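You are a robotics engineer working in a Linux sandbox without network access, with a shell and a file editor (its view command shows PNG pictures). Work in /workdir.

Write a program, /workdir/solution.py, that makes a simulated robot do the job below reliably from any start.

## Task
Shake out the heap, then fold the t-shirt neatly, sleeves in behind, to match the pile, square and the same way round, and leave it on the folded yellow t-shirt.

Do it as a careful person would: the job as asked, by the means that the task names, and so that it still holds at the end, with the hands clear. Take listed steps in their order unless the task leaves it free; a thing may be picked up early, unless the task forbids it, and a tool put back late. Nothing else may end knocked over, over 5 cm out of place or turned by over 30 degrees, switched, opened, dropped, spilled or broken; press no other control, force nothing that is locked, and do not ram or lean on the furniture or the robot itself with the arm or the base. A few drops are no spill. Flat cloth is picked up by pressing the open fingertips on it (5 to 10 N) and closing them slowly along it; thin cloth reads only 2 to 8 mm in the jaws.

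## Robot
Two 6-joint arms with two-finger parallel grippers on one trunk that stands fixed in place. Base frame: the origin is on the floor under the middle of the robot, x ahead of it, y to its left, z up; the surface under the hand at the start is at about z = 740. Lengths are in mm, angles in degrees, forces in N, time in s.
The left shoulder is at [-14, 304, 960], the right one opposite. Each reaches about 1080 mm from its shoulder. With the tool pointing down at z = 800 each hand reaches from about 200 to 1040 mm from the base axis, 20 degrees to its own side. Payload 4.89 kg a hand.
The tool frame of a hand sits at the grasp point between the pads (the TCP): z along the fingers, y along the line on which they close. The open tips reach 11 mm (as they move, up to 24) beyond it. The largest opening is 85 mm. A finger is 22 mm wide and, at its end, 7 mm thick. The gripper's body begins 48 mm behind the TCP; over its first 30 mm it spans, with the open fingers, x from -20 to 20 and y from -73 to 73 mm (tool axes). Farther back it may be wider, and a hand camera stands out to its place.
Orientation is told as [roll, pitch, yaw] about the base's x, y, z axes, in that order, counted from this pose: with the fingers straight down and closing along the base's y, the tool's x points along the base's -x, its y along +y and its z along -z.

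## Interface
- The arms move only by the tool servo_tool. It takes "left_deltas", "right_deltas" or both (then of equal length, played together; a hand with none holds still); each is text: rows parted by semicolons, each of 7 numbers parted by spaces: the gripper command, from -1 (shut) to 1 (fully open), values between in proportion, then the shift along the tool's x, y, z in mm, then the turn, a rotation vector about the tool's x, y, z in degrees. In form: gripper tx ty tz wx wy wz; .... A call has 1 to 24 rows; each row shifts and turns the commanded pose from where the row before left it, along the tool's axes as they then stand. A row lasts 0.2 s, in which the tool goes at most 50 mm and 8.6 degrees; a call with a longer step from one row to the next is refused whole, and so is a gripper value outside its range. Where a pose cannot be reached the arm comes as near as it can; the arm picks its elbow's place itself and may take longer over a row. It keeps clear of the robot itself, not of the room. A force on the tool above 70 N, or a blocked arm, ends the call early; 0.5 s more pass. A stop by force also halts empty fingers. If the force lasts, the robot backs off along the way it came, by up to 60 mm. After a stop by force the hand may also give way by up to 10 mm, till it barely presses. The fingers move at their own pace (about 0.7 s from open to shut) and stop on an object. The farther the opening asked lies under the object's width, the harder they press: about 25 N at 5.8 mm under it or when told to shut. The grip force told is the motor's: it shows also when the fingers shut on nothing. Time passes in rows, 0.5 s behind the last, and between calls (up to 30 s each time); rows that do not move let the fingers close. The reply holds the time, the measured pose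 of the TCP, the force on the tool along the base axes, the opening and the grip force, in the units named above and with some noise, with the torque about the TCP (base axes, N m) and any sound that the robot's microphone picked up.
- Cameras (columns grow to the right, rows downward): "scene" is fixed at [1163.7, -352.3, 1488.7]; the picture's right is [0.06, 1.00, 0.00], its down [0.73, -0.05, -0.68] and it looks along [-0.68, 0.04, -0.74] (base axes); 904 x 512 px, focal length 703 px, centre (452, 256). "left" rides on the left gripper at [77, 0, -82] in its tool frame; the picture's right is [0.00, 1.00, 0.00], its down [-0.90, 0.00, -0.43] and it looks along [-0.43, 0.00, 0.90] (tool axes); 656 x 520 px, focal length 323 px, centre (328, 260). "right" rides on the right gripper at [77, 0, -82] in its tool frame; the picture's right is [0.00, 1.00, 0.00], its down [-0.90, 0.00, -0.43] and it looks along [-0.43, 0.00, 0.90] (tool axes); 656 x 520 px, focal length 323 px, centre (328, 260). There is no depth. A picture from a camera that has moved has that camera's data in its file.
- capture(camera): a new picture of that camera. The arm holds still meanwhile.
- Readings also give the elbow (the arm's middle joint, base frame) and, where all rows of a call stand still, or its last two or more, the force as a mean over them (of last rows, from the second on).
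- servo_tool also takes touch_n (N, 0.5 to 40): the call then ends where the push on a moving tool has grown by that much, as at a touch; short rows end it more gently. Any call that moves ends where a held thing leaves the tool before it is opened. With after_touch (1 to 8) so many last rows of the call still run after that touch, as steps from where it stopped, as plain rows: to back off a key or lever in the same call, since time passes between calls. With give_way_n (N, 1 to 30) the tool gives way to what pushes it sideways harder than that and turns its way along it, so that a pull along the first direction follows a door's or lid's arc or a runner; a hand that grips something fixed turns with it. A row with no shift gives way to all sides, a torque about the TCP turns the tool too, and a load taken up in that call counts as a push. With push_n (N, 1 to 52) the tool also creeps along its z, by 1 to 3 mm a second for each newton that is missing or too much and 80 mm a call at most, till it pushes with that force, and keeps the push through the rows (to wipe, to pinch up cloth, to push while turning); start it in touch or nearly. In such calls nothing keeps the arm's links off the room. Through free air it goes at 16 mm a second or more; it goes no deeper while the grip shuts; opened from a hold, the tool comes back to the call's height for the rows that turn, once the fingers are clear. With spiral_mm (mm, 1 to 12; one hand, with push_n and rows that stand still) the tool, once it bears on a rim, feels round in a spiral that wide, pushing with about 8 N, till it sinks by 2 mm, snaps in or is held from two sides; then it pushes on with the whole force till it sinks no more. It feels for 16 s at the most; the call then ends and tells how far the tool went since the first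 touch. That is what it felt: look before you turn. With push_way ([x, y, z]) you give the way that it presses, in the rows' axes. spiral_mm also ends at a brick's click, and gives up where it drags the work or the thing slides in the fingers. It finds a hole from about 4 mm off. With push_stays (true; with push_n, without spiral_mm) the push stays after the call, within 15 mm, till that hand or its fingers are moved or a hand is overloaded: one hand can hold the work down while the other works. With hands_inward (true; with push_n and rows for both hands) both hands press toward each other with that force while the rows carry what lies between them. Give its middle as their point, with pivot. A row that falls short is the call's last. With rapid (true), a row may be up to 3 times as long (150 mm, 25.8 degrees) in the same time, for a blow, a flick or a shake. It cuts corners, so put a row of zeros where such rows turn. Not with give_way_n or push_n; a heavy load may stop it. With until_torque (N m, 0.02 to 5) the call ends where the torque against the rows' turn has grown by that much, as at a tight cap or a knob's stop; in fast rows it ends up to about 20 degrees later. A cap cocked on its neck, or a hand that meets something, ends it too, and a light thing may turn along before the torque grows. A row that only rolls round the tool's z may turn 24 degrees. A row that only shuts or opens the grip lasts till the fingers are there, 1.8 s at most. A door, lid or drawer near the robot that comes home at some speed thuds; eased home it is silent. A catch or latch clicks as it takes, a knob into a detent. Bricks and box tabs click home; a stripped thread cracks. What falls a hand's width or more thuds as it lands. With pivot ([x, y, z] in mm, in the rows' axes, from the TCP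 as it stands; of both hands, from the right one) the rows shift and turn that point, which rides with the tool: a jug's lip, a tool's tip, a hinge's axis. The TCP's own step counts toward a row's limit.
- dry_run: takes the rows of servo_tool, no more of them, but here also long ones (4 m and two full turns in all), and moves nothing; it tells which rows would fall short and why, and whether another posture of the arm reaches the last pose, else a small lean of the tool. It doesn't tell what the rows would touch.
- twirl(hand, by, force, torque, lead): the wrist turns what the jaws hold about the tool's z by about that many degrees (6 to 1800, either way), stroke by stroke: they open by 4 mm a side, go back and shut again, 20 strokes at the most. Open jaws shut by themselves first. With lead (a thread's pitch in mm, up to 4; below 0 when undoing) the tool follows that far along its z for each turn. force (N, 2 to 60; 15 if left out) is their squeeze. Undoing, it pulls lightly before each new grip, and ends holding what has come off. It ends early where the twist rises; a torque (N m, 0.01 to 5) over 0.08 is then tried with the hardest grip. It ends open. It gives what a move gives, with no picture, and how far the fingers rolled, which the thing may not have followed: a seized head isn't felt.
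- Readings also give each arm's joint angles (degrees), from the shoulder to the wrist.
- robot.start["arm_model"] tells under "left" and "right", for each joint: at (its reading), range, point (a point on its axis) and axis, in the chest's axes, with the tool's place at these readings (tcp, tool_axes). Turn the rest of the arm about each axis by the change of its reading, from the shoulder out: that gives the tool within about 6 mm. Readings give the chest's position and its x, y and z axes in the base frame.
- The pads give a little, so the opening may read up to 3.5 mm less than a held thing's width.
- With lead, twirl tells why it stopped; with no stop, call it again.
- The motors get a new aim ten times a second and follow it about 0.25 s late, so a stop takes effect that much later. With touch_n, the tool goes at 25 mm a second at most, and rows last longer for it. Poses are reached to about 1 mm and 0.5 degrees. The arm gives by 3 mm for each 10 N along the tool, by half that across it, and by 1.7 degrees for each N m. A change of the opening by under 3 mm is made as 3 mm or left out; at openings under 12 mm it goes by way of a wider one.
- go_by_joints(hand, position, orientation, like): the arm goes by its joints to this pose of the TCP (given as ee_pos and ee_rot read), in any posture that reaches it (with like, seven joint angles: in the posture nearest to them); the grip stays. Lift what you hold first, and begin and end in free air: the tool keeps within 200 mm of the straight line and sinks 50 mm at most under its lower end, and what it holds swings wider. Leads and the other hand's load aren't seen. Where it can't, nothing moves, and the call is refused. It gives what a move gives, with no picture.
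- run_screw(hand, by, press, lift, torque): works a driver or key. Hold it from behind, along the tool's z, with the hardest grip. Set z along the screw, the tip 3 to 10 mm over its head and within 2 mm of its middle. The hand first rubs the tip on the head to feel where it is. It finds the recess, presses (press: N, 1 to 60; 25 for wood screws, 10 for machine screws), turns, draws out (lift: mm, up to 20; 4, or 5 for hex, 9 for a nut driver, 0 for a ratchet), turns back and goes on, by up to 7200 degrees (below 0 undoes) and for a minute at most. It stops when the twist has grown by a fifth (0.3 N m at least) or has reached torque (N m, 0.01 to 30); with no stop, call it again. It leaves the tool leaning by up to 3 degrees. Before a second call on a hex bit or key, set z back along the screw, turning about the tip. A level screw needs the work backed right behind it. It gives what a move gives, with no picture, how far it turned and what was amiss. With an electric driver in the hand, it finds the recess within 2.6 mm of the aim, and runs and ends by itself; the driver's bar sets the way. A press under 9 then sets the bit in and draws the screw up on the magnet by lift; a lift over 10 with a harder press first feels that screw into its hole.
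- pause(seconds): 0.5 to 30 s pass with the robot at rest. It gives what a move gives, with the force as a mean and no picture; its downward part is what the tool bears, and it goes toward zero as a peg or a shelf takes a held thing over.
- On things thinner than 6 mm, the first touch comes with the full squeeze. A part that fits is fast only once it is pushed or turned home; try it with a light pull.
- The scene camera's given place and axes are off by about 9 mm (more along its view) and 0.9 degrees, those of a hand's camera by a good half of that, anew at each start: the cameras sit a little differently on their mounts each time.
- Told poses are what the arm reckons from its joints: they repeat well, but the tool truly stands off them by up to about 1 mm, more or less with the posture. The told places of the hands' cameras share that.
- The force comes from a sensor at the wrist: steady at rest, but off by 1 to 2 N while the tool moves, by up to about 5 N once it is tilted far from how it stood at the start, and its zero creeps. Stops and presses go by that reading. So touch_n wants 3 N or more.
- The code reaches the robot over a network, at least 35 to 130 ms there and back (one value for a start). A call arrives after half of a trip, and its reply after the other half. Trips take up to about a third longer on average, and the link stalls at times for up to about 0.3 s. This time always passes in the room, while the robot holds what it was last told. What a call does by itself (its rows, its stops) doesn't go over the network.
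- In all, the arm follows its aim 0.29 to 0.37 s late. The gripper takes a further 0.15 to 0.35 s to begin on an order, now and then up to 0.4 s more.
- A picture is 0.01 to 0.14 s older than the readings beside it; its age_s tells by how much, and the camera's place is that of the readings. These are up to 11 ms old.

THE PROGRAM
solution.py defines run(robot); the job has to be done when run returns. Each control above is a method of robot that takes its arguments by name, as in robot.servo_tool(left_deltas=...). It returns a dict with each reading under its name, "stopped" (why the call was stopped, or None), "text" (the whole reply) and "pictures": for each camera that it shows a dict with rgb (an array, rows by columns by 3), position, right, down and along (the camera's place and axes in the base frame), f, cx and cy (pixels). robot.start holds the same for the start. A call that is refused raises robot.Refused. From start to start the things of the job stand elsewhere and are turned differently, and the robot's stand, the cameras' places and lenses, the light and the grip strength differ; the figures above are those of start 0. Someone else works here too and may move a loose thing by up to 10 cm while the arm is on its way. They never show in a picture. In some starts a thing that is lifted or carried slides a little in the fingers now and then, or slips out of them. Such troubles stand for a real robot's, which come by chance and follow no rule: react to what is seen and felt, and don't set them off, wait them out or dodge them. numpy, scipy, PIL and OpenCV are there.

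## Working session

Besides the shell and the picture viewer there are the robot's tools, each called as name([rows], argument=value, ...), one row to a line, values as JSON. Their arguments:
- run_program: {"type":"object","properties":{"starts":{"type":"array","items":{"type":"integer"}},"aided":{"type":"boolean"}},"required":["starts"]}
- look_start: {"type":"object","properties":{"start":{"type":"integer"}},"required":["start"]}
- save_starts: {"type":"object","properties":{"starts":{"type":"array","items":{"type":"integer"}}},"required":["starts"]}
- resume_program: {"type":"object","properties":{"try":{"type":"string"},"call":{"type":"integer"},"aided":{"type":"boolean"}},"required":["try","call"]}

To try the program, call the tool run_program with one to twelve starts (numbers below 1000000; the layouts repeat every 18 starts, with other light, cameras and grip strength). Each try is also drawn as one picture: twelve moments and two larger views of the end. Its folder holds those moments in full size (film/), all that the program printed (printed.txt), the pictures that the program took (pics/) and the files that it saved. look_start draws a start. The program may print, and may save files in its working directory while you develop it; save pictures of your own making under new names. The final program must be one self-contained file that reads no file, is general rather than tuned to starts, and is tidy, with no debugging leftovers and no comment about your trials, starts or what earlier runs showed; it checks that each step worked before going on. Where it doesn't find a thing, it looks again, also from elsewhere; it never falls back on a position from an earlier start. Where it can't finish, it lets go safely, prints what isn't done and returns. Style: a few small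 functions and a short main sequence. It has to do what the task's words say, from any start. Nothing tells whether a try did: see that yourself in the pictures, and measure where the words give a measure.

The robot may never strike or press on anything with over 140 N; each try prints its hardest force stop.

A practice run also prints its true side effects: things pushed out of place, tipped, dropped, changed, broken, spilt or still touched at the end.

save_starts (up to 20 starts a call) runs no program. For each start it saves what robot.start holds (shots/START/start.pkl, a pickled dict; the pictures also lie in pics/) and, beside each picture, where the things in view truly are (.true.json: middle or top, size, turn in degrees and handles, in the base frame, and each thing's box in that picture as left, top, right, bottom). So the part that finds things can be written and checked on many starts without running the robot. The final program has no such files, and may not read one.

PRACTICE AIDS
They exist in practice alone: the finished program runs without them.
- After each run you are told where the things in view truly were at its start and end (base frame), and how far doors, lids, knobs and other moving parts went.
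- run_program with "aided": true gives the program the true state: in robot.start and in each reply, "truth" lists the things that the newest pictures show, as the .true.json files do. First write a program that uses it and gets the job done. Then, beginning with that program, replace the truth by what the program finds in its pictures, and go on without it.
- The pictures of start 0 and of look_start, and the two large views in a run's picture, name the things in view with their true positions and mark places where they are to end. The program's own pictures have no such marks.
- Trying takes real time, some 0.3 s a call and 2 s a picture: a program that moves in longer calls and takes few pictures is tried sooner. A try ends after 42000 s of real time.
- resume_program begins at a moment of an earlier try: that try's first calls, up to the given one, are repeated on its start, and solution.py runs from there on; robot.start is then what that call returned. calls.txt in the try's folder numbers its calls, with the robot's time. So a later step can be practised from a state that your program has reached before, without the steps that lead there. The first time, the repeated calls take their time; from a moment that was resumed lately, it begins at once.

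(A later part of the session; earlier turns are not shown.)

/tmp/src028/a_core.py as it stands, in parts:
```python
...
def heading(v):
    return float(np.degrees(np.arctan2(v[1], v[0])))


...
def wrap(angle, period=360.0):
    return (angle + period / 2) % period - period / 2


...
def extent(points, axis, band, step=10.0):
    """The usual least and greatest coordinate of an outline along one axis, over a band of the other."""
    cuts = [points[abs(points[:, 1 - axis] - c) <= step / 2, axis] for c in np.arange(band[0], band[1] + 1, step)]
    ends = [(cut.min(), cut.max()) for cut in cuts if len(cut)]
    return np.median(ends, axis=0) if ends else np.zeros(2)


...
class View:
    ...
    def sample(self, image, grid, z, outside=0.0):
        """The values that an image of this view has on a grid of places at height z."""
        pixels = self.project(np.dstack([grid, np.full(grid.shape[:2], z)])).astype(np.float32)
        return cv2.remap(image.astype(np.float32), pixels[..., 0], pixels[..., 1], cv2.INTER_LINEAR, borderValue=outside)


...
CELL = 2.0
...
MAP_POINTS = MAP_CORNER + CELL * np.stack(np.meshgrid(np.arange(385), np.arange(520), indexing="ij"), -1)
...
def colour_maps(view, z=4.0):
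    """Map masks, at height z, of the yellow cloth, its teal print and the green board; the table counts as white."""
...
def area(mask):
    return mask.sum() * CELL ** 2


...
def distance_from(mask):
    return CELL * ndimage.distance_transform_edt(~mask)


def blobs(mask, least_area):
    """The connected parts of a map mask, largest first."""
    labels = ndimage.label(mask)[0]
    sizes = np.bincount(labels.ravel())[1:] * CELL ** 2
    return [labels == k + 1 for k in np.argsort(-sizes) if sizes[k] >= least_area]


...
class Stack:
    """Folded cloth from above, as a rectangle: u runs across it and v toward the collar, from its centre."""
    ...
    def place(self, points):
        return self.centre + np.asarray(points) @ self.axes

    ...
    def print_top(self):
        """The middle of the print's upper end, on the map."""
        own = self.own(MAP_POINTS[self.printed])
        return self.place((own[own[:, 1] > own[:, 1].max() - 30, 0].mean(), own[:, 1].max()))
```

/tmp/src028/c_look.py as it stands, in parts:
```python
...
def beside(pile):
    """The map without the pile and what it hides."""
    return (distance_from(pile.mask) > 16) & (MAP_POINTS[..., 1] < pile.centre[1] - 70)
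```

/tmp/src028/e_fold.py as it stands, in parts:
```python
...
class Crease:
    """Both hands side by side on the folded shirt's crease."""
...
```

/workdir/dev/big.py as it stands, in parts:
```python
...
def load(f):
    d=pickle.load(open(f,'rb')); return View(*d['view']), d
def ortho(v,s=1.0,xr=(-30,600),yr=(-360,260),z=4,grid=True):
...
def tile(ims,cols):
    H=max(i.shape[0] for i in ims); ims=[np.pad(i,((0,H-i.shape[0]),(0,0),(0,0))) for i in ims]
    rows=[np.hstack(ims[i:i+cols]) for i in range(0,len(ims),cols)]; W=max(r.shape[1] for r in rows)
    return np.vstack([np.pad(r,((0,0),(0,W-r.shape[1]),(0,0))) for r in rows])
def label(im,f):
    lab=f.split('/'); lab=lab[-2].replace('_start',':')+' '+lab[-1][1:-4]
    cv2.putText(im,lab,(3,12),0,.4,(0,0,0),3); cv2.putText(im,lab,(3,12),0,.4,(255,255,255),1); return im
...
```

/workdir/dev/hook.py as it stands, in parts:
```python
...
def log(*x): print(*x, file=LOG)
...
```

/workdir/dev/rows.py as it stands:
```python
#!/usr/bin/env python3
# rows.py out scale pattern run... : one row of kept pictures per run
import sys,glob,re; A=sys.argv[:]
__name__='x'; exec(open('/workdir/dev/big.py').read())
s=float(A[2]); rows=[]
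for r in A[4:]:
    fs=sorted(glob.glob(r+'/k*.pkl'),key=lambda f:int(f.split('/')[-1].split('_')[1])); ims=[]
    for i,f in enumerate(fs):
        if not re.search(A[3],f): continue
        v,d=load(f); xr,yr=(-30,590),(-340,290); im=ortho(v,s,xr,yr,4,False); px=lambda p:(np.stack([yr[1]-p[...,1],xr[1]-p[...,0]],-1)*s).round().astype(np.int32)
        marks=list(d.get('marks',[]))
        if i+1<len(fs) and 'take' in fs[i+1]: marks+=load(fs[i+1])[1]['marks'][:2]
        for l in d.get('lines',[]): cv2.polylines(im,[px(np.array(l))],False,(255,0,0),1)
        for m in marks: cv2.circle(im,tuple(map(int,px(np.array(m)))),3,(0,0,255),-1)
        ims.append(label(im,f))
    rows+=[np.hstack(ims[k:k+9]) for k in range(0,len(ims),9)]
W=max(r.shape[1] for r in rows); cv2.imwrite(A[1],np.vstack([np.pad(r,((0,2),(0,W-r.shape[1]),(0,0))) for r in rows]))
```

```bash
cd /workdir; python3 dev/rows.py dev/v.png 0.3 "spread" runs/028_start26 ; grep "SHIRT\|TROUBLE\|taut\|^lay" runs/028_start26/log.txt | cut -c1-150; for d in runs/028_*; do echo $d $(grep -c "look spread" $d/log.txt) $(grep "look fold " $d/log.txt | head -1| cut -c1-50); done
```

```text
SHIRT A29 hem0.0 side0.0 top0.72    
SHIRT A46 hem0.0 side0.0 top0.83    
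SHIRT A52 hem0.0 side0.0 top0.00    
SHIRT A55 hem0.0 side0.0 top0.83    
taut 486       #61 t=114.7 wall=1034 | l [ 25.  40. 429.] F[ 1.4 -1.1 -0.2] w2.9 | r [ 455. -187.  429.] F[-0.7  0.8 -0.8] w3.2
lay ((-10, -80), (92, np.float64(195.0)), 355)
SHIRT A107 hem1.0 side1.0 top0.00 UP180 HEM  
taut 309       #75 t=144.2 wall=1335 | l [100. 191. 469.] F[ 0.6 -0.8 -0.7] w2.1 | r [407. 147. 469.] F[-0.1  1.9 -0.9] w2.5
lay ((114, 290), (64, -160), 425)
SHIRT A142 hem0.7 side1.0 top1.00 UP1476 HEM NECK FLAT
SHIRT A49 hem0.0 side0.0 top0.00 UP168   
taut 520       #98 t=195.3 wall=1797 | l [ 25.  40. 430.] F[ 1.2 -0.8 -0.3] w2.5 | r [ 483. -204.  432.] F[-0.9  1.8 -0.6] w2.1
lay ((-10, -80), (92, np.float64(195.0)), 355)
SHIRT A83 hem0.9 side0.1 top0.00    
SHIRT A50 hem0.0 side0.0 top0.11    
taut 487       #121 t=249.6 wall=2403 | l [ 24.  41. 431.] F[ 1.1 -0.4  0.8] w4.0 | r [ 454. -189.  433.] F[-1.8  1.   0.2] w4.8
lay ((-10, -80), (92, np.float64(195.0)), 355)
SHIRT A108 hem1.0 side1.0 top0.00 UP444 HEM  
SHIRT A62 hem0.0 side0.0 top0.22 UP184   
taut 502       #144 t=297.4 wall=2829 | l [ 24.  40. 429.] F[ 1.9 -1.5 -0.4] w2.9 | r [ 468. -195.  430.] F[-1.4  1.4 -1.1] w2.9
lay ((-10, -80), (92, np.float64(195.0)), 355)
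SHIRT A80 hem0.9 side0.0 top0.00    
SHIRT A51 hem0.0 side0.0 top0.78    
SHIRT A53 hem0.0 side0.0 top0.17    
taut 490       #176 t=370.9 wall=3551 | l [ 24.  40. 429.] F[ 1.9 -1.3  0. ] w3.2 | r [ 457. -190.  430.] F[-0.9  1.2 -1.1] w4.4
lay ((-10, -80), (92, np.float64(195.0)), 355)
SHIRT A60 hem0.4 side0.0 top0.00    
runs/028_start18 6 look fold #96 t=182.7 wall=1636 | l [-131. 2
runs/028_start19 6 look fold #88 t=160.4 wall=1510 | l [-130. 2
runs/028_start20 14 look fold #186 t=376.3 wall=3604 | l [-130.
runs/028_start21 12 look fold #173 t=329.5 wall=3208 | l [-130.
runs/028_start22 6 look fold #88 t=167.5 wall=1479 | l [-128. 2
runs/028_start23 10 look fold #150 t=298.6 wall=2929 | l [-129.
runs/028_start24 11 look fold #164 t=314.8 wall=2849 | l [-130.
runs/028_start25 12 look fold #170 t=334.9 wall=3188 | l [-131.
runs/028_start26 15
runs/028_start27 13 look fold #179 t=362.6 wall=3443 | l [-130.
runs/028_start28 12 look fold #170 t=344.8 wall=3276 | l [-130.
runs/028_start29 7 look fold #110 t=206.9 wall=1656 | l [-130.
```

View /workdir/dev/v.png

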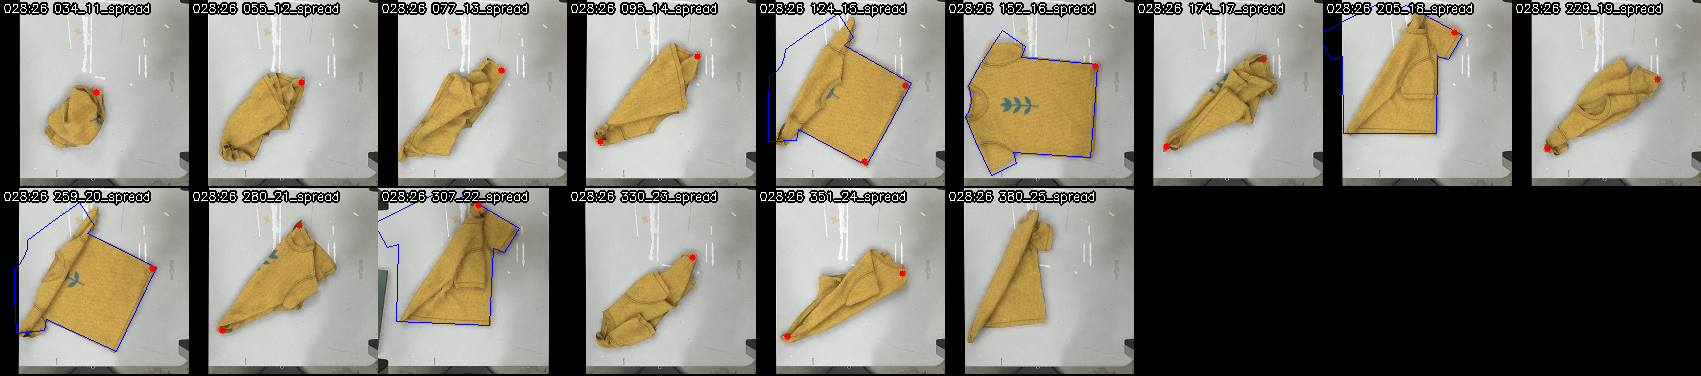

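```bash
cd /workdir; cat > dev/t14.py <<'EOF'
import glob,pickle,re,sys,numpy as np
__name__='x'; exec(open('/workdir/dev/big.py').read()); exec(''.join(open(f).read() for f in sorted(glob.glob('/workdir/src/*.py'))))
def st(f,z):
    v,d=load(f); c,p,b=colour_maps(v,z); part=[q for q in blobs(c,8000) if area(b&(distance_from(q)<20))>1000][0]; p&=part
    return Stack(part,p,(1,0)),v,d
ims=[]
for r in sys.argv[3:]:
    fs=sorted(glob.glob(r+'/k*%s.pkl'%sys.argv[2]))
    if not fs: continue
    pile,v0,_=st(sorted(glob.glob(r+'/k*find-pile.pkl'))[-1],41); now,v,d=st(fs[-1],59)
    if not now.printed.any(): print(r,'no print'); continue
    shade=v.sample(np.log(cv2.GaussianBlur(v.rgb[...,0].astype(np.float32),(0,0),2.0)+5),MAP_POINTS,59)
    g=np.hypot(*np.gradient(shade,CELL))*100
    collar=now.print_top()+108*now.ahead
    own = now.own(MAP_POINTS) - now.own(collar)
    reg = ((distance_from(~now.mask) > 22) & (distance_from(now.printed) > 13)
             & (np.linalg.norm(own + (0, 20), axis=-1) > 72) & ((abs(own[..., 0]) > 16) | (own[..., 1] > -150)))
    reg2=reg&(distance_from(~now.mask) > 28)
    print('%-12s'%r[5:],'size',now.size.round(),'print',area(now.printed),'g',[int(area(reg&(g>t))) for t in (1.0,1.4,2,2.6)],[int(area(reg2&(g>t))) for t in (1.0,1.4,2,2.6)])
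    c=pile.centre; h=140; sc=1.1
    im=ortho(v,sc,(c[0]-h,c[0]+h),(c[1]-h,c[1]+h),59,False)[:305,:305].copy()
    for t,col in ((1.4,(255,0,0)),(2,(0,0,255))):
        for p in MAP_POINTS[reg&(g>t)]: cv2.circle(im,(int((c[1]+h-p[1])*sc),int((c[0]+h-p[0])*sc)),0,col,-1)
    ims.append(label(im,fs[-1]))
cv2.imwrite(sys.argv[1],tile(ims,6))
EOF
python3 dev/t14.py dev/v.png flaws $(ls -dv runs/028_* runs/024_*)
```

```text
024_start0   size [202. 229.] print 1552.0 g [540, 144, 40, 0] [336, 56, 0, 0]
024_start1   size [195. 237.] print 1592.0 g [740, 136, 4, 0] [536, 80, 0, 0]
024_start3   size [190. 230.] print 1556.0 g [932, 136, 68, 44] [816, 116, 56, 40]
024_start4   size [208. 219.] print 1224.0 g [1212, 348, 64, 36] [1048, 328, 64, 36]
024_start5   size [206. 236.] print 1464.0 g [656, 228, 80, 0] [548, 192, 72, 0]
024_start12  size [206. 229.] print 1532.0 g [1604, 540, 204, 20] [1296, 428, 188, 20]
024_start13  size [191. 234.] print 1496.0 g [172, 16, 0, 0] [100, 0, 0, 0]
024_start14  size [214. 229.] print 1464.0 g [1256, 384, 8, 0] [1112, 324, 0, 0]
028_start18  size [200. 234.] print 1436.0 g [2232, 968, 288, 128] [1684, 548, 48, 0]
028_start19  size [195. 228.] print 1416.0 g [1048, 456, 44, 0] [672, 300, 0, 0]
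028_start20  size [199. 243.] print 1500.0 g [176, 8, 0, 0] [92, 0, 0, 0]
028_start21  size [204. 231.] print 1500.0 g [968, 368, 28, 0] [604, 208, 4, 0]
028_start22  size [190. 228.] print 1512.0 g [1060, 284, 36, 0] [860, 220, 32, 0]
028_start23  size [196. 229.] print 1496.0 g [992, 320, 60, 0] [820, 264, 52, 0]
028_start24  size [200. 235.] print 1372.0 g [540, 124, 0, 0] [436, 124, 0, 0]
028_start25  size [193. 237.] print 1580.0 g [324, 36, 4, 0] [300, 36, 4, 0]
028_start27  size [195. 249.] print 1476.0 g [568, 36, 0, 0] [428, 0, 0, 0]
028_start28  size [201. 230.] print 1456.0 g [208, 0, 0, 0] [180, 0, 0, 0]
028_start29  size [196. 230.] print 1616.0 g [476, 124, 0, 0] [292, 48, 0, 0]
```

View /workdir/dev/v.png

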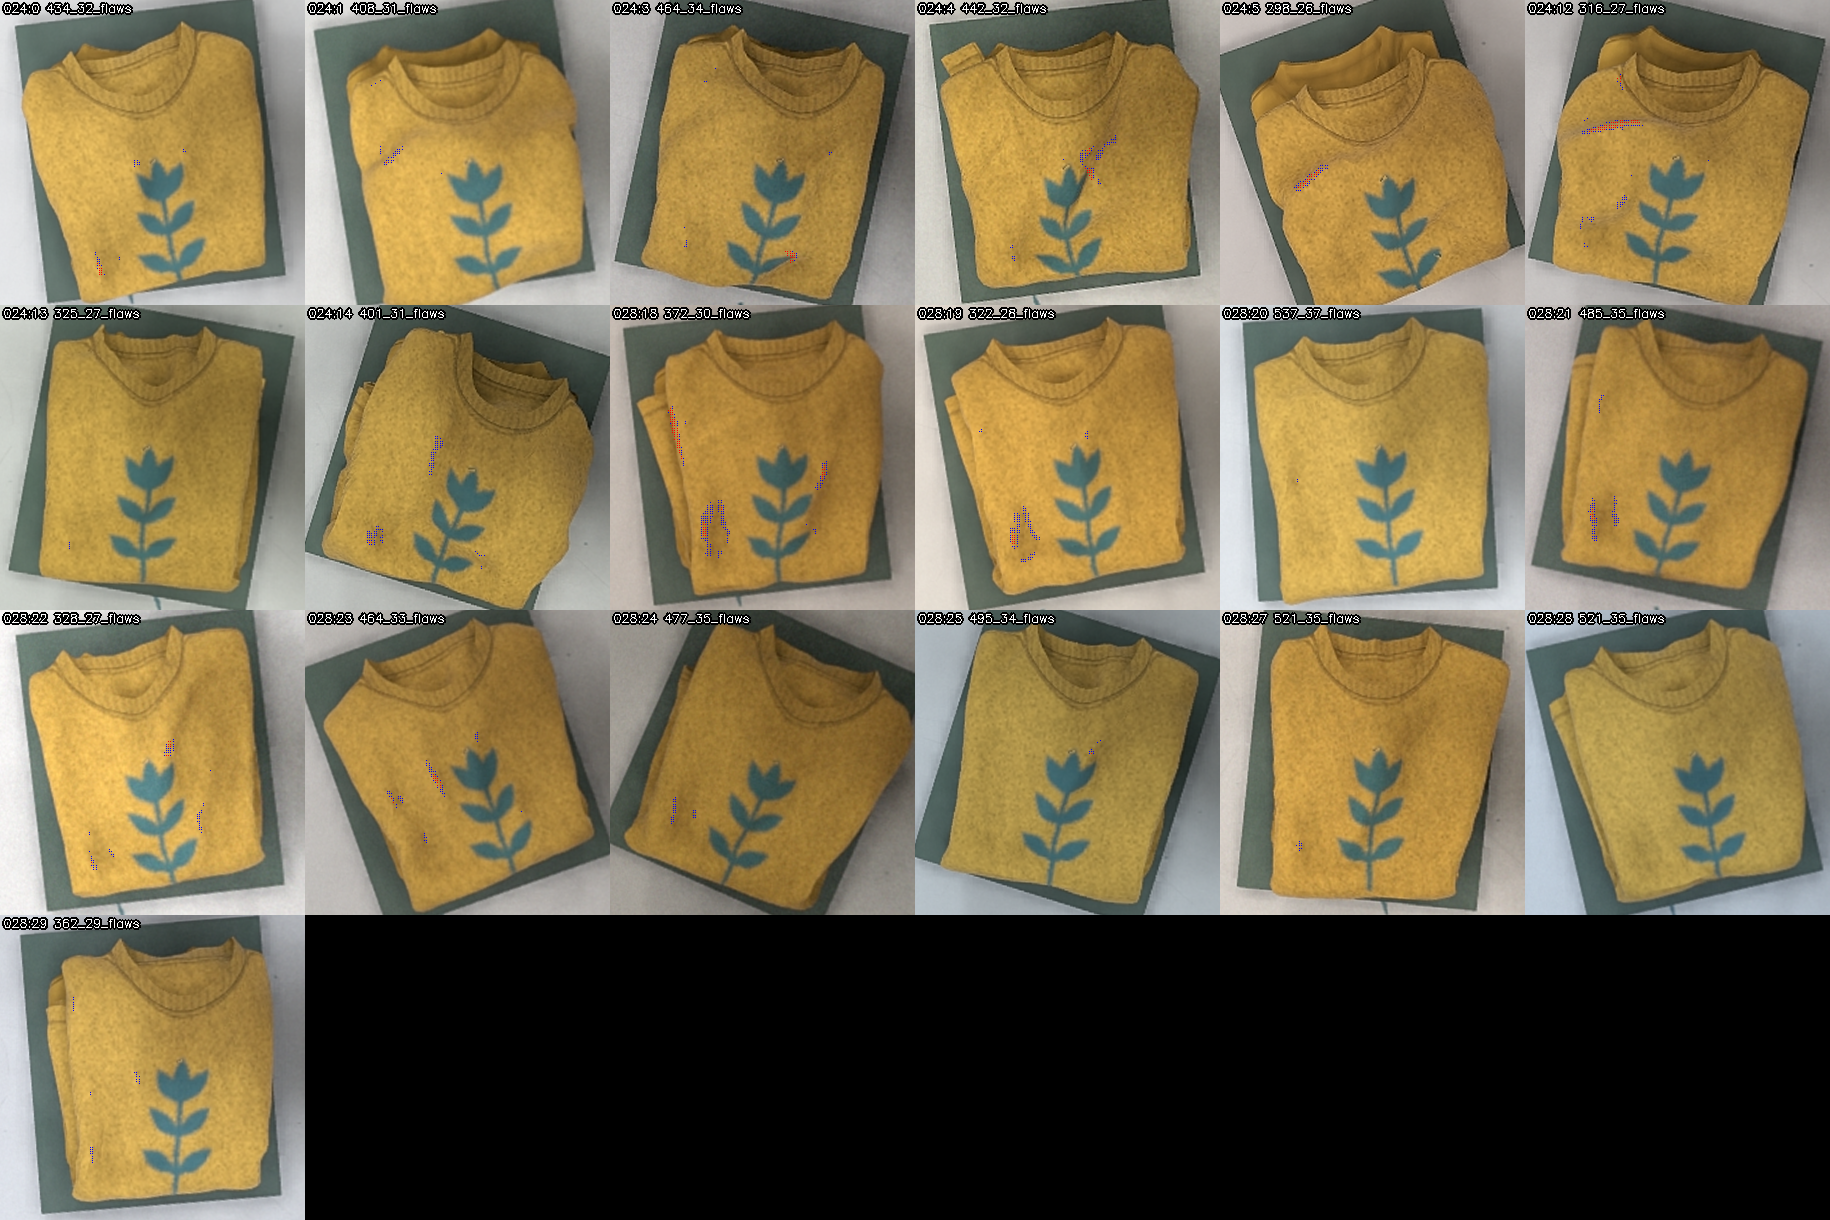

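```bash
cd /workdir; cat > dev/t15.py <<'EOF'
import glob,pickle,re,sys,numpy as np
__name__='x'; exec(open('/workdir/dev/big.py').read()); exec(''.join(open(f).read() for f in sorted(glob.glob('/workdir/src/*.py'))))
np.set_printoptions(precision=0,suppress=True,linewidth=200)
def tr(d):
    o,ax=d['frame']; t=[t for t in d['truth'] if 'printed' in t['name']][0]
    return ((np.array(t['own_corners'])-o)@ax)[:,:2],((np.array(t['neck'])-o)@ax)[:2]
def st(f,z):
    v,d=load(f); c,p,b=colour_maps(v,z); part=[q for q in blobs(c,8000) if area(b&(distance_from(q)<20))>1000][0]; p&=part
    return Stack(part,p,(1,0)),v,d
def tb(f,pile,collar):
    v,d=load(f); c,p,b=colour_maps(v); part=blobs(c&beside(pile),3000)[0]; return Stack(part,p,collar),v,d
R=[]
for r in sys.argv[1:]:
    g=lambda n:sorted(glob.glob(r+'/k*%s.pkl'%n))
    if not g('flaws'): continue
    pile,_,_=st(g('attempt')[-1],41); now,v,d=st(g('flaws')[-1],59)
    strip,_,ds=tb(g('fold-in-half')[-1],pile,(0,1)); pk,_,dp=tb(g('see-packet')[-1],pile,(0,-1))
    cs,ns=tr(ds); cp,npk=tr(dp); c,n=tr(d)
    class A: pass
    h=Crease(None,pk,13)
    mid=pk.own(h.middle)[0]
    row=[strip.own(cs[:2]).mean(0)[0],strip.own(ns)[0], pk.own(cp[:2]).mean(0)[0]-mid,pk.own(npk)[0]-mid,pk.own(pk.print_top())[0]-mid,wrap(h.line-heading(pk.ahead)-90),wrap(heading(pk.ahead)-heading(strip.ahead)-180),pile.own(c[:2]).mean(0)[0],pile.own(n)[0],heading(pile.ahead),pk.own(cp[:2]).mean(0)[1]-pk.size[1]/2,pile.own(c[:2]).mean(0)[1]]
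    R.append(row); print('%-12s strip hem %4.0f neck %4.0f | packet hem %4.0f neck %4.0f print %4.0f  skew %4.1f turn %4.1f | pile hem %4.0f neck %4.0f head %4.0f | hem v %4.0f %4.0f'%(r[5:],*row), pile.own(c[:2]).ravel(), pile.own(c[2:]).ravel())
R=np.array(R); np.set_printoptions(precision=2); print(R.mean(0)); print(R.std(0)); print(np.corrcoef(R.T)[8]); print(np.corrcoef(np.c_[R,R[:,8]-R[:,7],R[:,3]-R[:,2]].T)[-2])
EOF
python3 dev/t15.py $(ls -dv runs/028_*); python3 dev/t15.py $(ls -dv runs/024_*); python3 dev/sc2.py dev/v.png 6 170 runs/028_start{18,19,21,22,29,28}; cat dev/sc2.py
```

```text
028_start18  strip hem   -5 neck   -3 | packet hem  -12 neck   21 print    6  skew  1.6 turn  4.8 | pile hem   -9 neck   28 head    7 | hem v  -69   76 [-41.  82.  23.  70.] [ 98. -15.  21.  29.]
028_start19  strip hem   -9 neck    0 | packet hem    2 neck  -17 print   -1  skew -0.5 turn -7.2 | pile hem   -3 neck    4 head   11 | hem v  -64   77 [-33.  78.  27.  75.] [ 57.  36. -46.  -3.]
028_start20  strip hem   -8 neck    5 | packet hem   -2 neck   -3 print    4  skew -1.7 turn -2.8 | pile hem    3 neck   -4 head    4 | hem v  -73   61 [-24.  52.  31.  70.] [ 25.  72. -27.   9.]
028_start21  strip hem  -31 neck    5 | packet hem   15 neck  -15 print    0  skew  1.2 turn -9.8 | pile hem  -17 neck   -0 head  -11 | hem v  -72   83 [-47.  81.  13.  85.] [ 80.   2. -54.  -5.]
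028_start22  strip hem   -5 neck    9 | packet hem   -0 neck  -26 print   -8  skew  3.0 turn -4.5 | pile hem   -8 neck  -16 head    8 | hem v  -52   87 [-41.  94.  25.  80.] [ 53.  38. -41. -20.]
028_start23  strip hem  -21 neck   -1 | packet hem   27 neck  -12 print   -1  skew  1.5 turn -2.8 | pile hem   17 neck    8 head   21 | hem v  -88   72 [-26.  77.  61.  67.] [ 65.  38. -65.  21.]
028_start24  strip hem  -23 neck    5 | packet hem    9 neck  -10 print    0  skew  0.2 turn -5.8 | pile hem   -3 neck    8 head  -23 | hem v  -76   68 [-23.  62.  17.  75.] [ 60.  44. -65.  29.]
028_start25  strip hem  -25 neck   -1 | packet hem   20 neck   -6 print    4  skew  1.8 turn -0.8 | pile hem    3 neck  -14 head  -16 | hem v  -80   66 [-36.  62.  43.  70.] [ 56.  45. -43.  16.]
028_start27  strip hem  -30 neck    9 | packet hem   25 neck  -10 print   -1  skew -0.4 turn -4.3 | pile hem    2 neck   -9 head   -5 | hem v -112   54 [-22.  50.  25.  59.] [ -3.  80. -10.  45.]
028_start28  strip hem   -6 neck   19 | packet hem  -13 neck  -27 print    7  skew  5.5 turn  1.1 | pile hem  -14 neck    8 head   14 | hem v  -65   85 [-53.  92.  26.  78.] [ 54.  50. -51.  29.]
028_start29  strip hem  -31 neck    2 | packet hem   17 neck   -4 print    7  skew  1.0 turn -5.7 | pile hem   12 neck   30 head    6 | hem v  -75   72 [-8. 60. 31. 85.] [ 26.  -4. -29.   7.]
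[-17.47   4.38   8.12  -9.92   1.69   1.18  -3.43  -1.45   3.87   1.43 -75.22  72.9 ]
[10.48  5.87 13.36 12.4   4.25  1.84  3.86  9.84 14.39 12.87 14.64  9.71]
[-0.   -0.27 -0.24  0.54  0.6   0.06  0.27  0.12  1.    0.3   0.11  0.14]
[ 0.2   0.04 -0.58  0.37  0.5   0.28  0.25 -0.49  0.8   0.13  0.38  0.46  1.    0.65]
024_start0   strip hem   -3 neck    5 | packet hem  -11 neck  -21 print    1  skew  2.1 turn -12.1 | pile hem  -29 neck  -10 head    8 | hem v  -53   76 [-76.  69.  17.  84.] [-29.  49. -58.   5.]
024_start1   strip hem  -38 neck    4 | packet hem   39 neck   -5 print    4  skew -1.5 turn  0.7 | pile hem   38 neck   11 head   10 | hem v -106  -11 [ 13.  -8.  63. -13.] [-21.  21. -50. -33.]
024_start3   strip hem   -7 neck   -8 | packet hem   -6 neck   -6 print    9  skew  2.6 turn -1.1 | pile hem   -6 neck    9 head  -11 | hem v  -65   59 [-13.  41.   0.  77.] [-47.  25. -45.   8.]
024_start4   strip hem  -23 neck    7 | packet hem   30 neck  -21 print  -15  skew -1.5 turn -5.4 | pile hem    0 neck    7 head    8 | hem v  -59   77 [-70. 110.  70.  44.] [ 69. -12.   9.  23.]
024_start5   strip hem   -9 neck    1 | packet hem   -5 neck   -7 print    1  skew  2.3 turn -0.5 | pile hem   12 neck   14 head   21 | hem v  -56   49 [-20.  54.  45.  43.] [ 80. -14.  10. -34.]
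024_start12  strip hem  -15 neck   -8 | packet hem    8 neck   -3 print    0  skew  1.0 turn  1.0 | pile hem   -6 neck   -6 head  -12 | hem v  -92    9 [-36.  11.  25.   8.] [39. -5.  9. 15.]
024_start13  strip hem   -3 neck   -7 | packet hem    0 neck  -20 print   -3  skew  0.0 turn -1.7 | pile hem   -9 neck  -16 head   -9 | hem v  -83   66 [-35.  69.  17.  63.] [ 43.  15. -43. -13.]
024_start14  strip hem  -21 neck    7 | packet hem   -1 neck  -16 print   -9  skew  2.0 turn -6.8 | pile hem   -0 neck   16 head  -16 | hem v  -74   33 [-36.  30.  35.  37.] [ 22.  25. -77.   7.]
[-14.98   0.12   6.68 -12.45  -1.46   0.88  -3.24  -0.01   3.09  -0.2  -73.51  44.9 ]
[11.5   6.31 17.01  7.46  6.92  1.57  4.24 18.07 11.35 12.64 17.64 29.93]
[-0.55  0.42  0.25  0.4  -0.08  0.09  0.19  0.61  1.    0.2   0.07 -0.31]
[ 0.57  0.09 -0.7  -0.37 -0.17  0.7  -0.66 -0.78  0.03 -0.29  0.79  0.64  1.    0.51]
#!/usr/bin/env python3
# sc2.py out cols half run... : scene peeks cropped round the pile
import sys,glob,json,pickle,cv2,numpy as np
A=sys.argv; ims=[]
for r in A[4:]:
    j=json.load(open(sorted(glob.glob(r+'/pics/*scene*.json'))[0])); d=pickle.load(open(sorted(glob.glob(r+'/k*find-pile.pkl'))[-1],'rb')); o,ax=d['frame']
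    c=np.mean(d['lines'][0][:4],0)
    for f in sorted(glob.glob(r+'/s[0-9]*.jpg')):
        P=o+ax@(np.r_[160,40,140] if 'lifted' in f else np.r_[c,170 if 'above' in f else 80]); v=P-np.array(j['position']); z=v@j['along']; px=j['cx']+j['f']*v@j['right']/z; py=j['cy']+j['f']*v@j['down']/z; h=float(A[3])*j['f']/z; k=200/h
        im=cv2.warpAffine(cv2.imread(f),np.array([[k,0,200-k*px],[0,k,200-k*py]]),(400,400),flags=cv2.INTER_CUBIC); cv2.putText(im,r[-2:]+f.split('/')[-1],(3,14),0,.5,(0,0,255),1); ims.append(im)
n=int(A[2])
while len(ims)%n: ims.append(ims[0]*0)
cv2.imwrite(A[1],np.vstack([np.hstack(ims[i:i+n]) for i in range(0,len(ims),n)]))
```

View /workdir/dev/v.png

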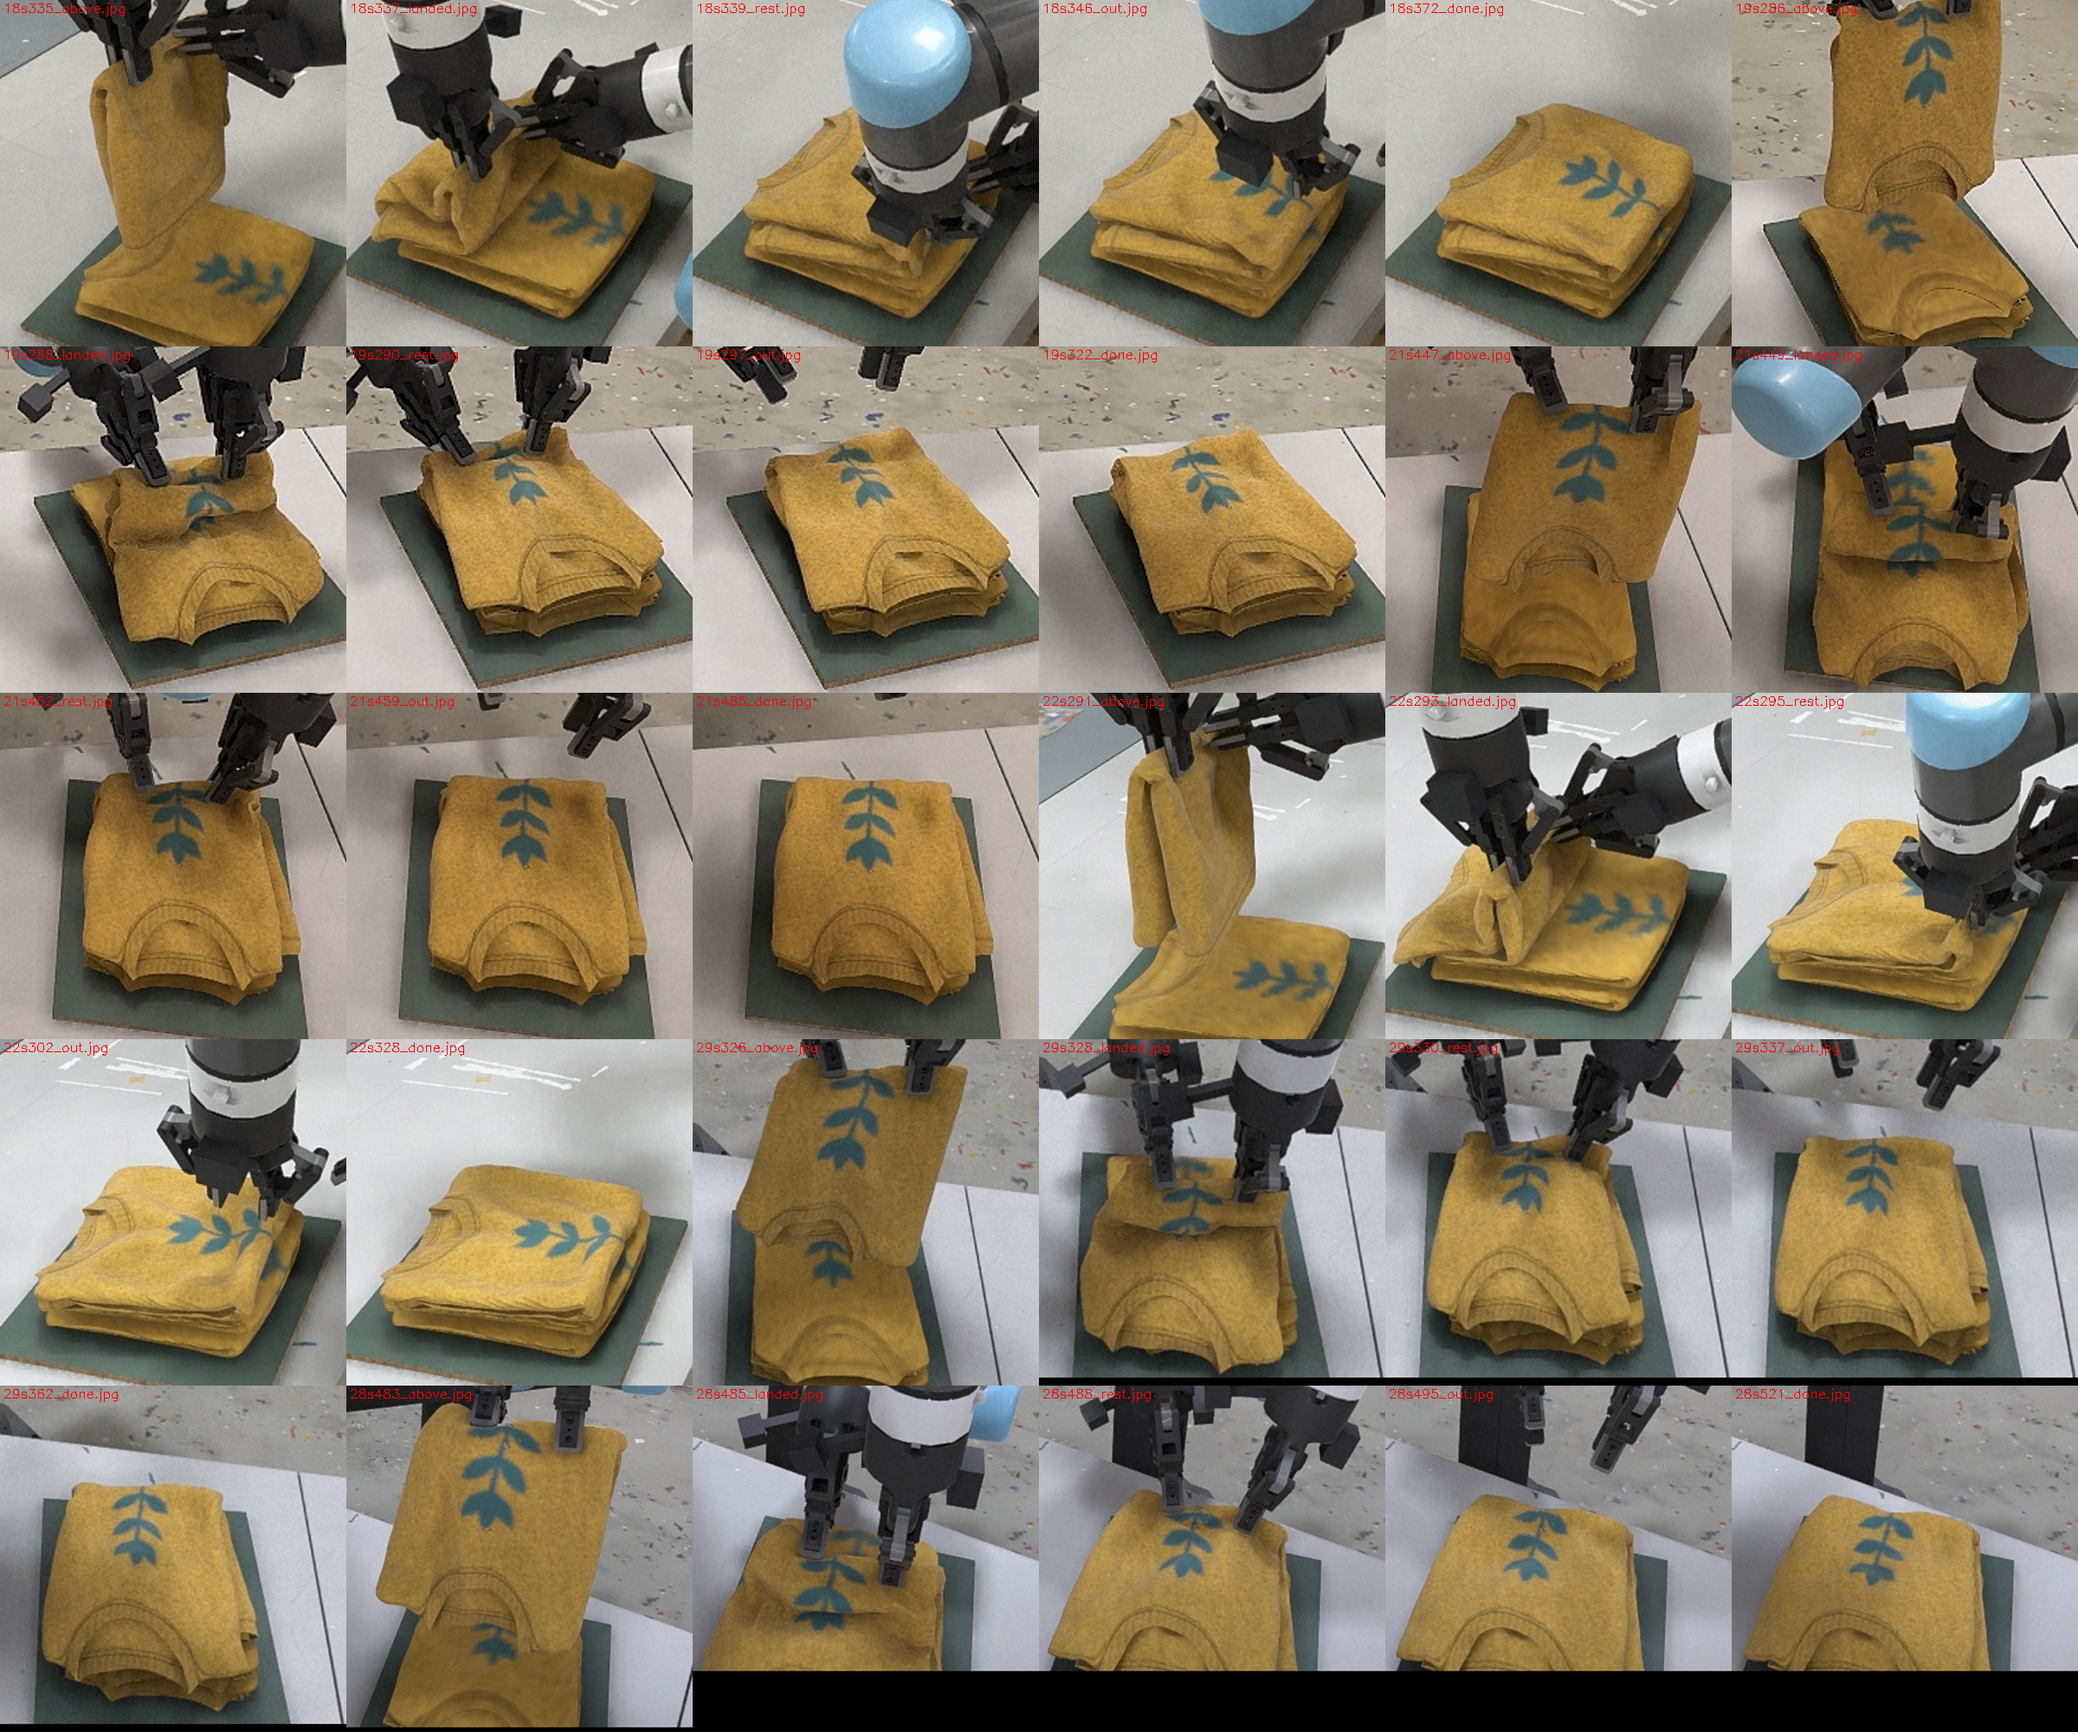

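```bash
cd /workdir; cat > dev/t16.py <<'EOF'
exec(open('/workdir/dev/t15.py').read().split('R=[]')[0])
def axis(s,frame,vtop=100):
    own=frame.own(MAP_POINTS[s.printed]); top=own[:,1].max(); own=own[own[:,1]>top-105]
    k=np.polyfit(own[:,1],own[:,0],1); return np.polyval(k,top+vtop),k[0]*100,np.polyval(k,top-15),np.polyval(k,-frame.size[1]/2+13)
R=[]
for r in sys.argv[1:]:
    g=lambda n:sorted(glob.glob(r+'/k*%s.pkl'%n))
    if not g('flaws'): continue
    pile,_,_=st(g('attempt')[-1],41); now,v,d=st(g('flaws')[-1],59)
    pk,_,dp=tb(g('see-packet')[-1],pile,(0,-1))
    cp,npk=tr(dp); c,n=tr(d)
    h=Crease(None,pk,13)
    mid=pk.own(h.middle)[0]
    A=axis(pk,pk); B=axis(now,pile); C=axis(pile,pile)
    w=[l for l in open(r+'/log.txt') if l.startswith('above')][0]; wl,wr=map(float,re.findall(r' w([\d.]+)',w))
    row=[pk.own(npk)[0]-mid,A[0]-mid,A[1],A[2]-mid,A[3]-mid,mid,wrap(h.line-heading(pk.ahead)-90),wl,wr,pile.own(n)[0],B[0],B[1],B[2],B[3],C[0],C[2],extent(pile.own(now.place(now.edge)),0,(30,70)).mean(),extent(pile.own(now.place(now.edge)),0,(-90,-60)).mean()]
    R.append(row); print('%-12s packet neck %4.0f est %4.0f slope %4.0f top %4.0f foot %4.0f mid %3.0f skew %4.1f w %.1f %.1f| pile neck %4.0f est %4.0f slope %4.0f top %4.0f foot %4.0f | ref est %3.0f top %3.0f | outline %4.0f %4.0f'%(r[5:],*row))
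R=np.array(R); np.set_printoptions(precision=2); print(R.mean(0)); print(R.std(0)); print(np.corrcoef(R.T)[9]); print(np.corrcoef(R.T)[16]); print(np.corrcoef(R.T)[0])
for y,xs in ((9,[10]),(9,[12]),(9,[1]),(9,[3]),(16,[1]),(16,[3]),(16,[5]),(16,[6]),(9,[1,6])):
    X=np.c_[R[:,xs],np.ones(len(R))]; k=np.linalg.lstsq(X,R[:,y],rcond=None)[0]; print(y,xs,k,'res %.1f'%(R[:,y]-X@k).std())
EOF
python3 dev/t16.py $(ls -dv runs/028_* runs/024_*)
```

```text
024_start0   packet neck  -21 est  -10 slope   -9 top    1 foot    8 mid   2 skew  2.1 w 4.8 5.8| pile neck  -10 est    3 slope   -2 top    5 foot    6 | ref est  -6 top  -1 | outline   -5    2
024_start1   packet neck   -5 est   -2 slope   -5 top    4 foot    9 mid  -2 skew -1.5 w 5.7 6.1| pile neck   11 est   17 slope    4 top   12 foot    9 | ref est -10 top  -2 | outline    8    5
024_start3   packet neck   -6 est    5 slope   -3 top    9 foot   12 mid   1 skew  2.6 w 5.9 6.2| pile neck    9 est   32 slope   13 top   17 foot    8 | ref est  -7 top  -2 | outline   -0    3
024_start4   packet neck  -21 est  -21 slope   -7 top  -14 foot   -8 mid  -1 skew -1.5 w 4.0 5.5| pile neck    7 est   -6 slope    2 top   -9 foot  -11 | ref est  -8 top  -1 | outline    8    2
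024_start5   packet neck   -7 est    3 slope    2 top    0 foot   -2 mid  -0 skew  2.3 w 4.3 6.4| pile neck   14 est   13 slope   11 top    0 foot   -6 | ref est  -5 top  -2 | outline    5    2
024_start12  packet neck   -3 est   -2 slope   -2 top    1 foot    3 mid   0 skew  1.0 w 6.2 5.9| pile neck   -6 est    8 slope    6 top    1 foot   -3 | ref est  -6 top  -1 | outline    4    1
024_start13  packet neck  -20 est  -11 slope   -7 top   -2 foot    5 mid   1 skew  0.0 w 4.8 6.8| pile neck  -16 est   -7 slope   -4 top   -3 foot    1 | ref est  -7 top  -1 | outline   -9    3
024_start14  packet neck  -16 est  -33 slope  -21 top   -8 foot    8 mid   2 skew  2.0 w 4.9 4.9| pile neck   16 est   24 slope    8 top   15 foot    9 | ref est  -8 top  -2 | outline    8    4
028_start18  packet neck   21 est   13 slope    6 top    5 foot   -1 mid   0 skew  1.6 w 5.6 5.9| pile neck   28 est   38 slope   19 top   17 foot    1 | ref est  -9 top  -2 | outline    7    2
028_start19  packet neck  -17 est   -4 slope   -4 top   -0 foot    3 mid   1 skew -0.5 w 5.5 6.8| pile neck    4 est    8 slope    2 top    6 foot    5 | ref est -10 top  -2 | outline    2    2
028_start20  packet neck   -3 est   -1 slope   -5 top    4 foot    9 mid  -1 skew -1.7 w 5.1 6.4| pile neck   -4 est    5 slope   -2 top    7 foot    9 | ref est -11 top  -2 | outline    2    1
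028_start21  packet neck  -15 est   -8 slope   -7 top    0 foot    6 mid   1 skew  1.2 w 4.8 6.8| pile neck   -0 est   14 slope    7 top    6 foot   -1 | ref est  -8 top  -2 | outline   -4   -4
028_start22  packet neck  -26 est  -14 slope   -6 top   -7 foot   -1 mid   3 skew  3.0 w 6.1 6.7| pile neck  -16 est  -12 slope   -7 top   -5 foot    1 | ref est  -7 top  -1 | outline   -3   -1
028_start23  packet neck  -12 est   -8 slope   -7 top    0 foot    6 mid  -1 skew  1.5 w 4.8 6.4| pile neck    8 est   14 slope    1 top   13 foot   12 | ref est  -7 top  -2 | outline    5    3
028_start24  packet neck  -10 est   -7 slope   -6 top    0 foot    6 mid  -4 skew  0.2 w 4.5 6.7| pile neck    8 est   14 slope    4 top   10 foot    6 | ref est  -3 top  -1 | outline    6    1
028_start25  packet neck   -6 est    1 slope   -3 top    4 foot    8 mid  -3 skew  1.8 w 6.5 6.8| pile neck  -14 est   -6 slope   -8 top    3 foot   10 | ref est  -7 top  -1 | outline   -6    4
028_start27  packet neck  -10 est   -5 slope   -4 top   -1 foot    4 mid  -1 skew -0.4 w 5.2 7.1| pile neck   -9 est    6 slope    1 top    4 foot    3 | ref est  -9 top  -2 | outline    5    1
028_start28  packet neck  -27 est    5 slope   -2 top    8 foot   10 mid   0 skew  5.5 w 4.8 5.9| pile neck    8 est   22 slope    5 top   16 foot   12 | ref est  -6 top  -1 | outline    6    6
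028_start29  packet neck   -4 est    5 slope   -2 top    7 foot    9 mid  -1 skew  1.0 w 6.0 6.8| pile neck   30 est   38 slope   14 top   22 foot   10 | ref est  -8 top  -2 | outline    9    5
[-10.98  -4.97  -4.87   0.63   4.96  -0.14   1.06   5.24   6.31   3.54  11.93   4.05   7.27   4.18  -7.48  -1.52   2.5    2.19]
[10.68 10.05  5.2   5.45  4.86  1.63  1.74  0.68  0.54 13.2  14.21  6.78  8.04  6.18  1.79  0.27  5.21  2.29]
[ 0.5   0.28  0.24  0.25 -0.   -0.15  0.07 -0.11 -0.34  1.    0.87  0.87  0.69  0.11 -0.09 -0.22  0.78  0.33]
[ 0.3   0.06  0.1   0.   -0.14 -0.34 -0.13 -0.19 -0.38  0.78  0.57  0.58  0.44  0.05 -0.05 -0.12  1.    0.34]
[ 1.    0.58  0.56  0.47  0.01 -0.38 -0.22  0.35  0.01  0.5   0.56  0.58  0.42  0.01 -0.3  -0.26  0.3   0.04]
9 [10] [ 0.81 -6.07] res 6.6
9 [12] [ 1.13 -4.69] res 9.6
9 [1] [0.36 5.35] res 12.7
9 [3] [0.61 3.16] res 12.8
16 [1] [0.03 2.67] res 5.2
16 [3] [0.  2.5] res 5.2
16 [5] [-1.09  2.35] res 4.9
16 [6] [-0.38  2.9 ] res 5.2
9 [1, 6] [0.36 0.13 5.19] res 12.7
```

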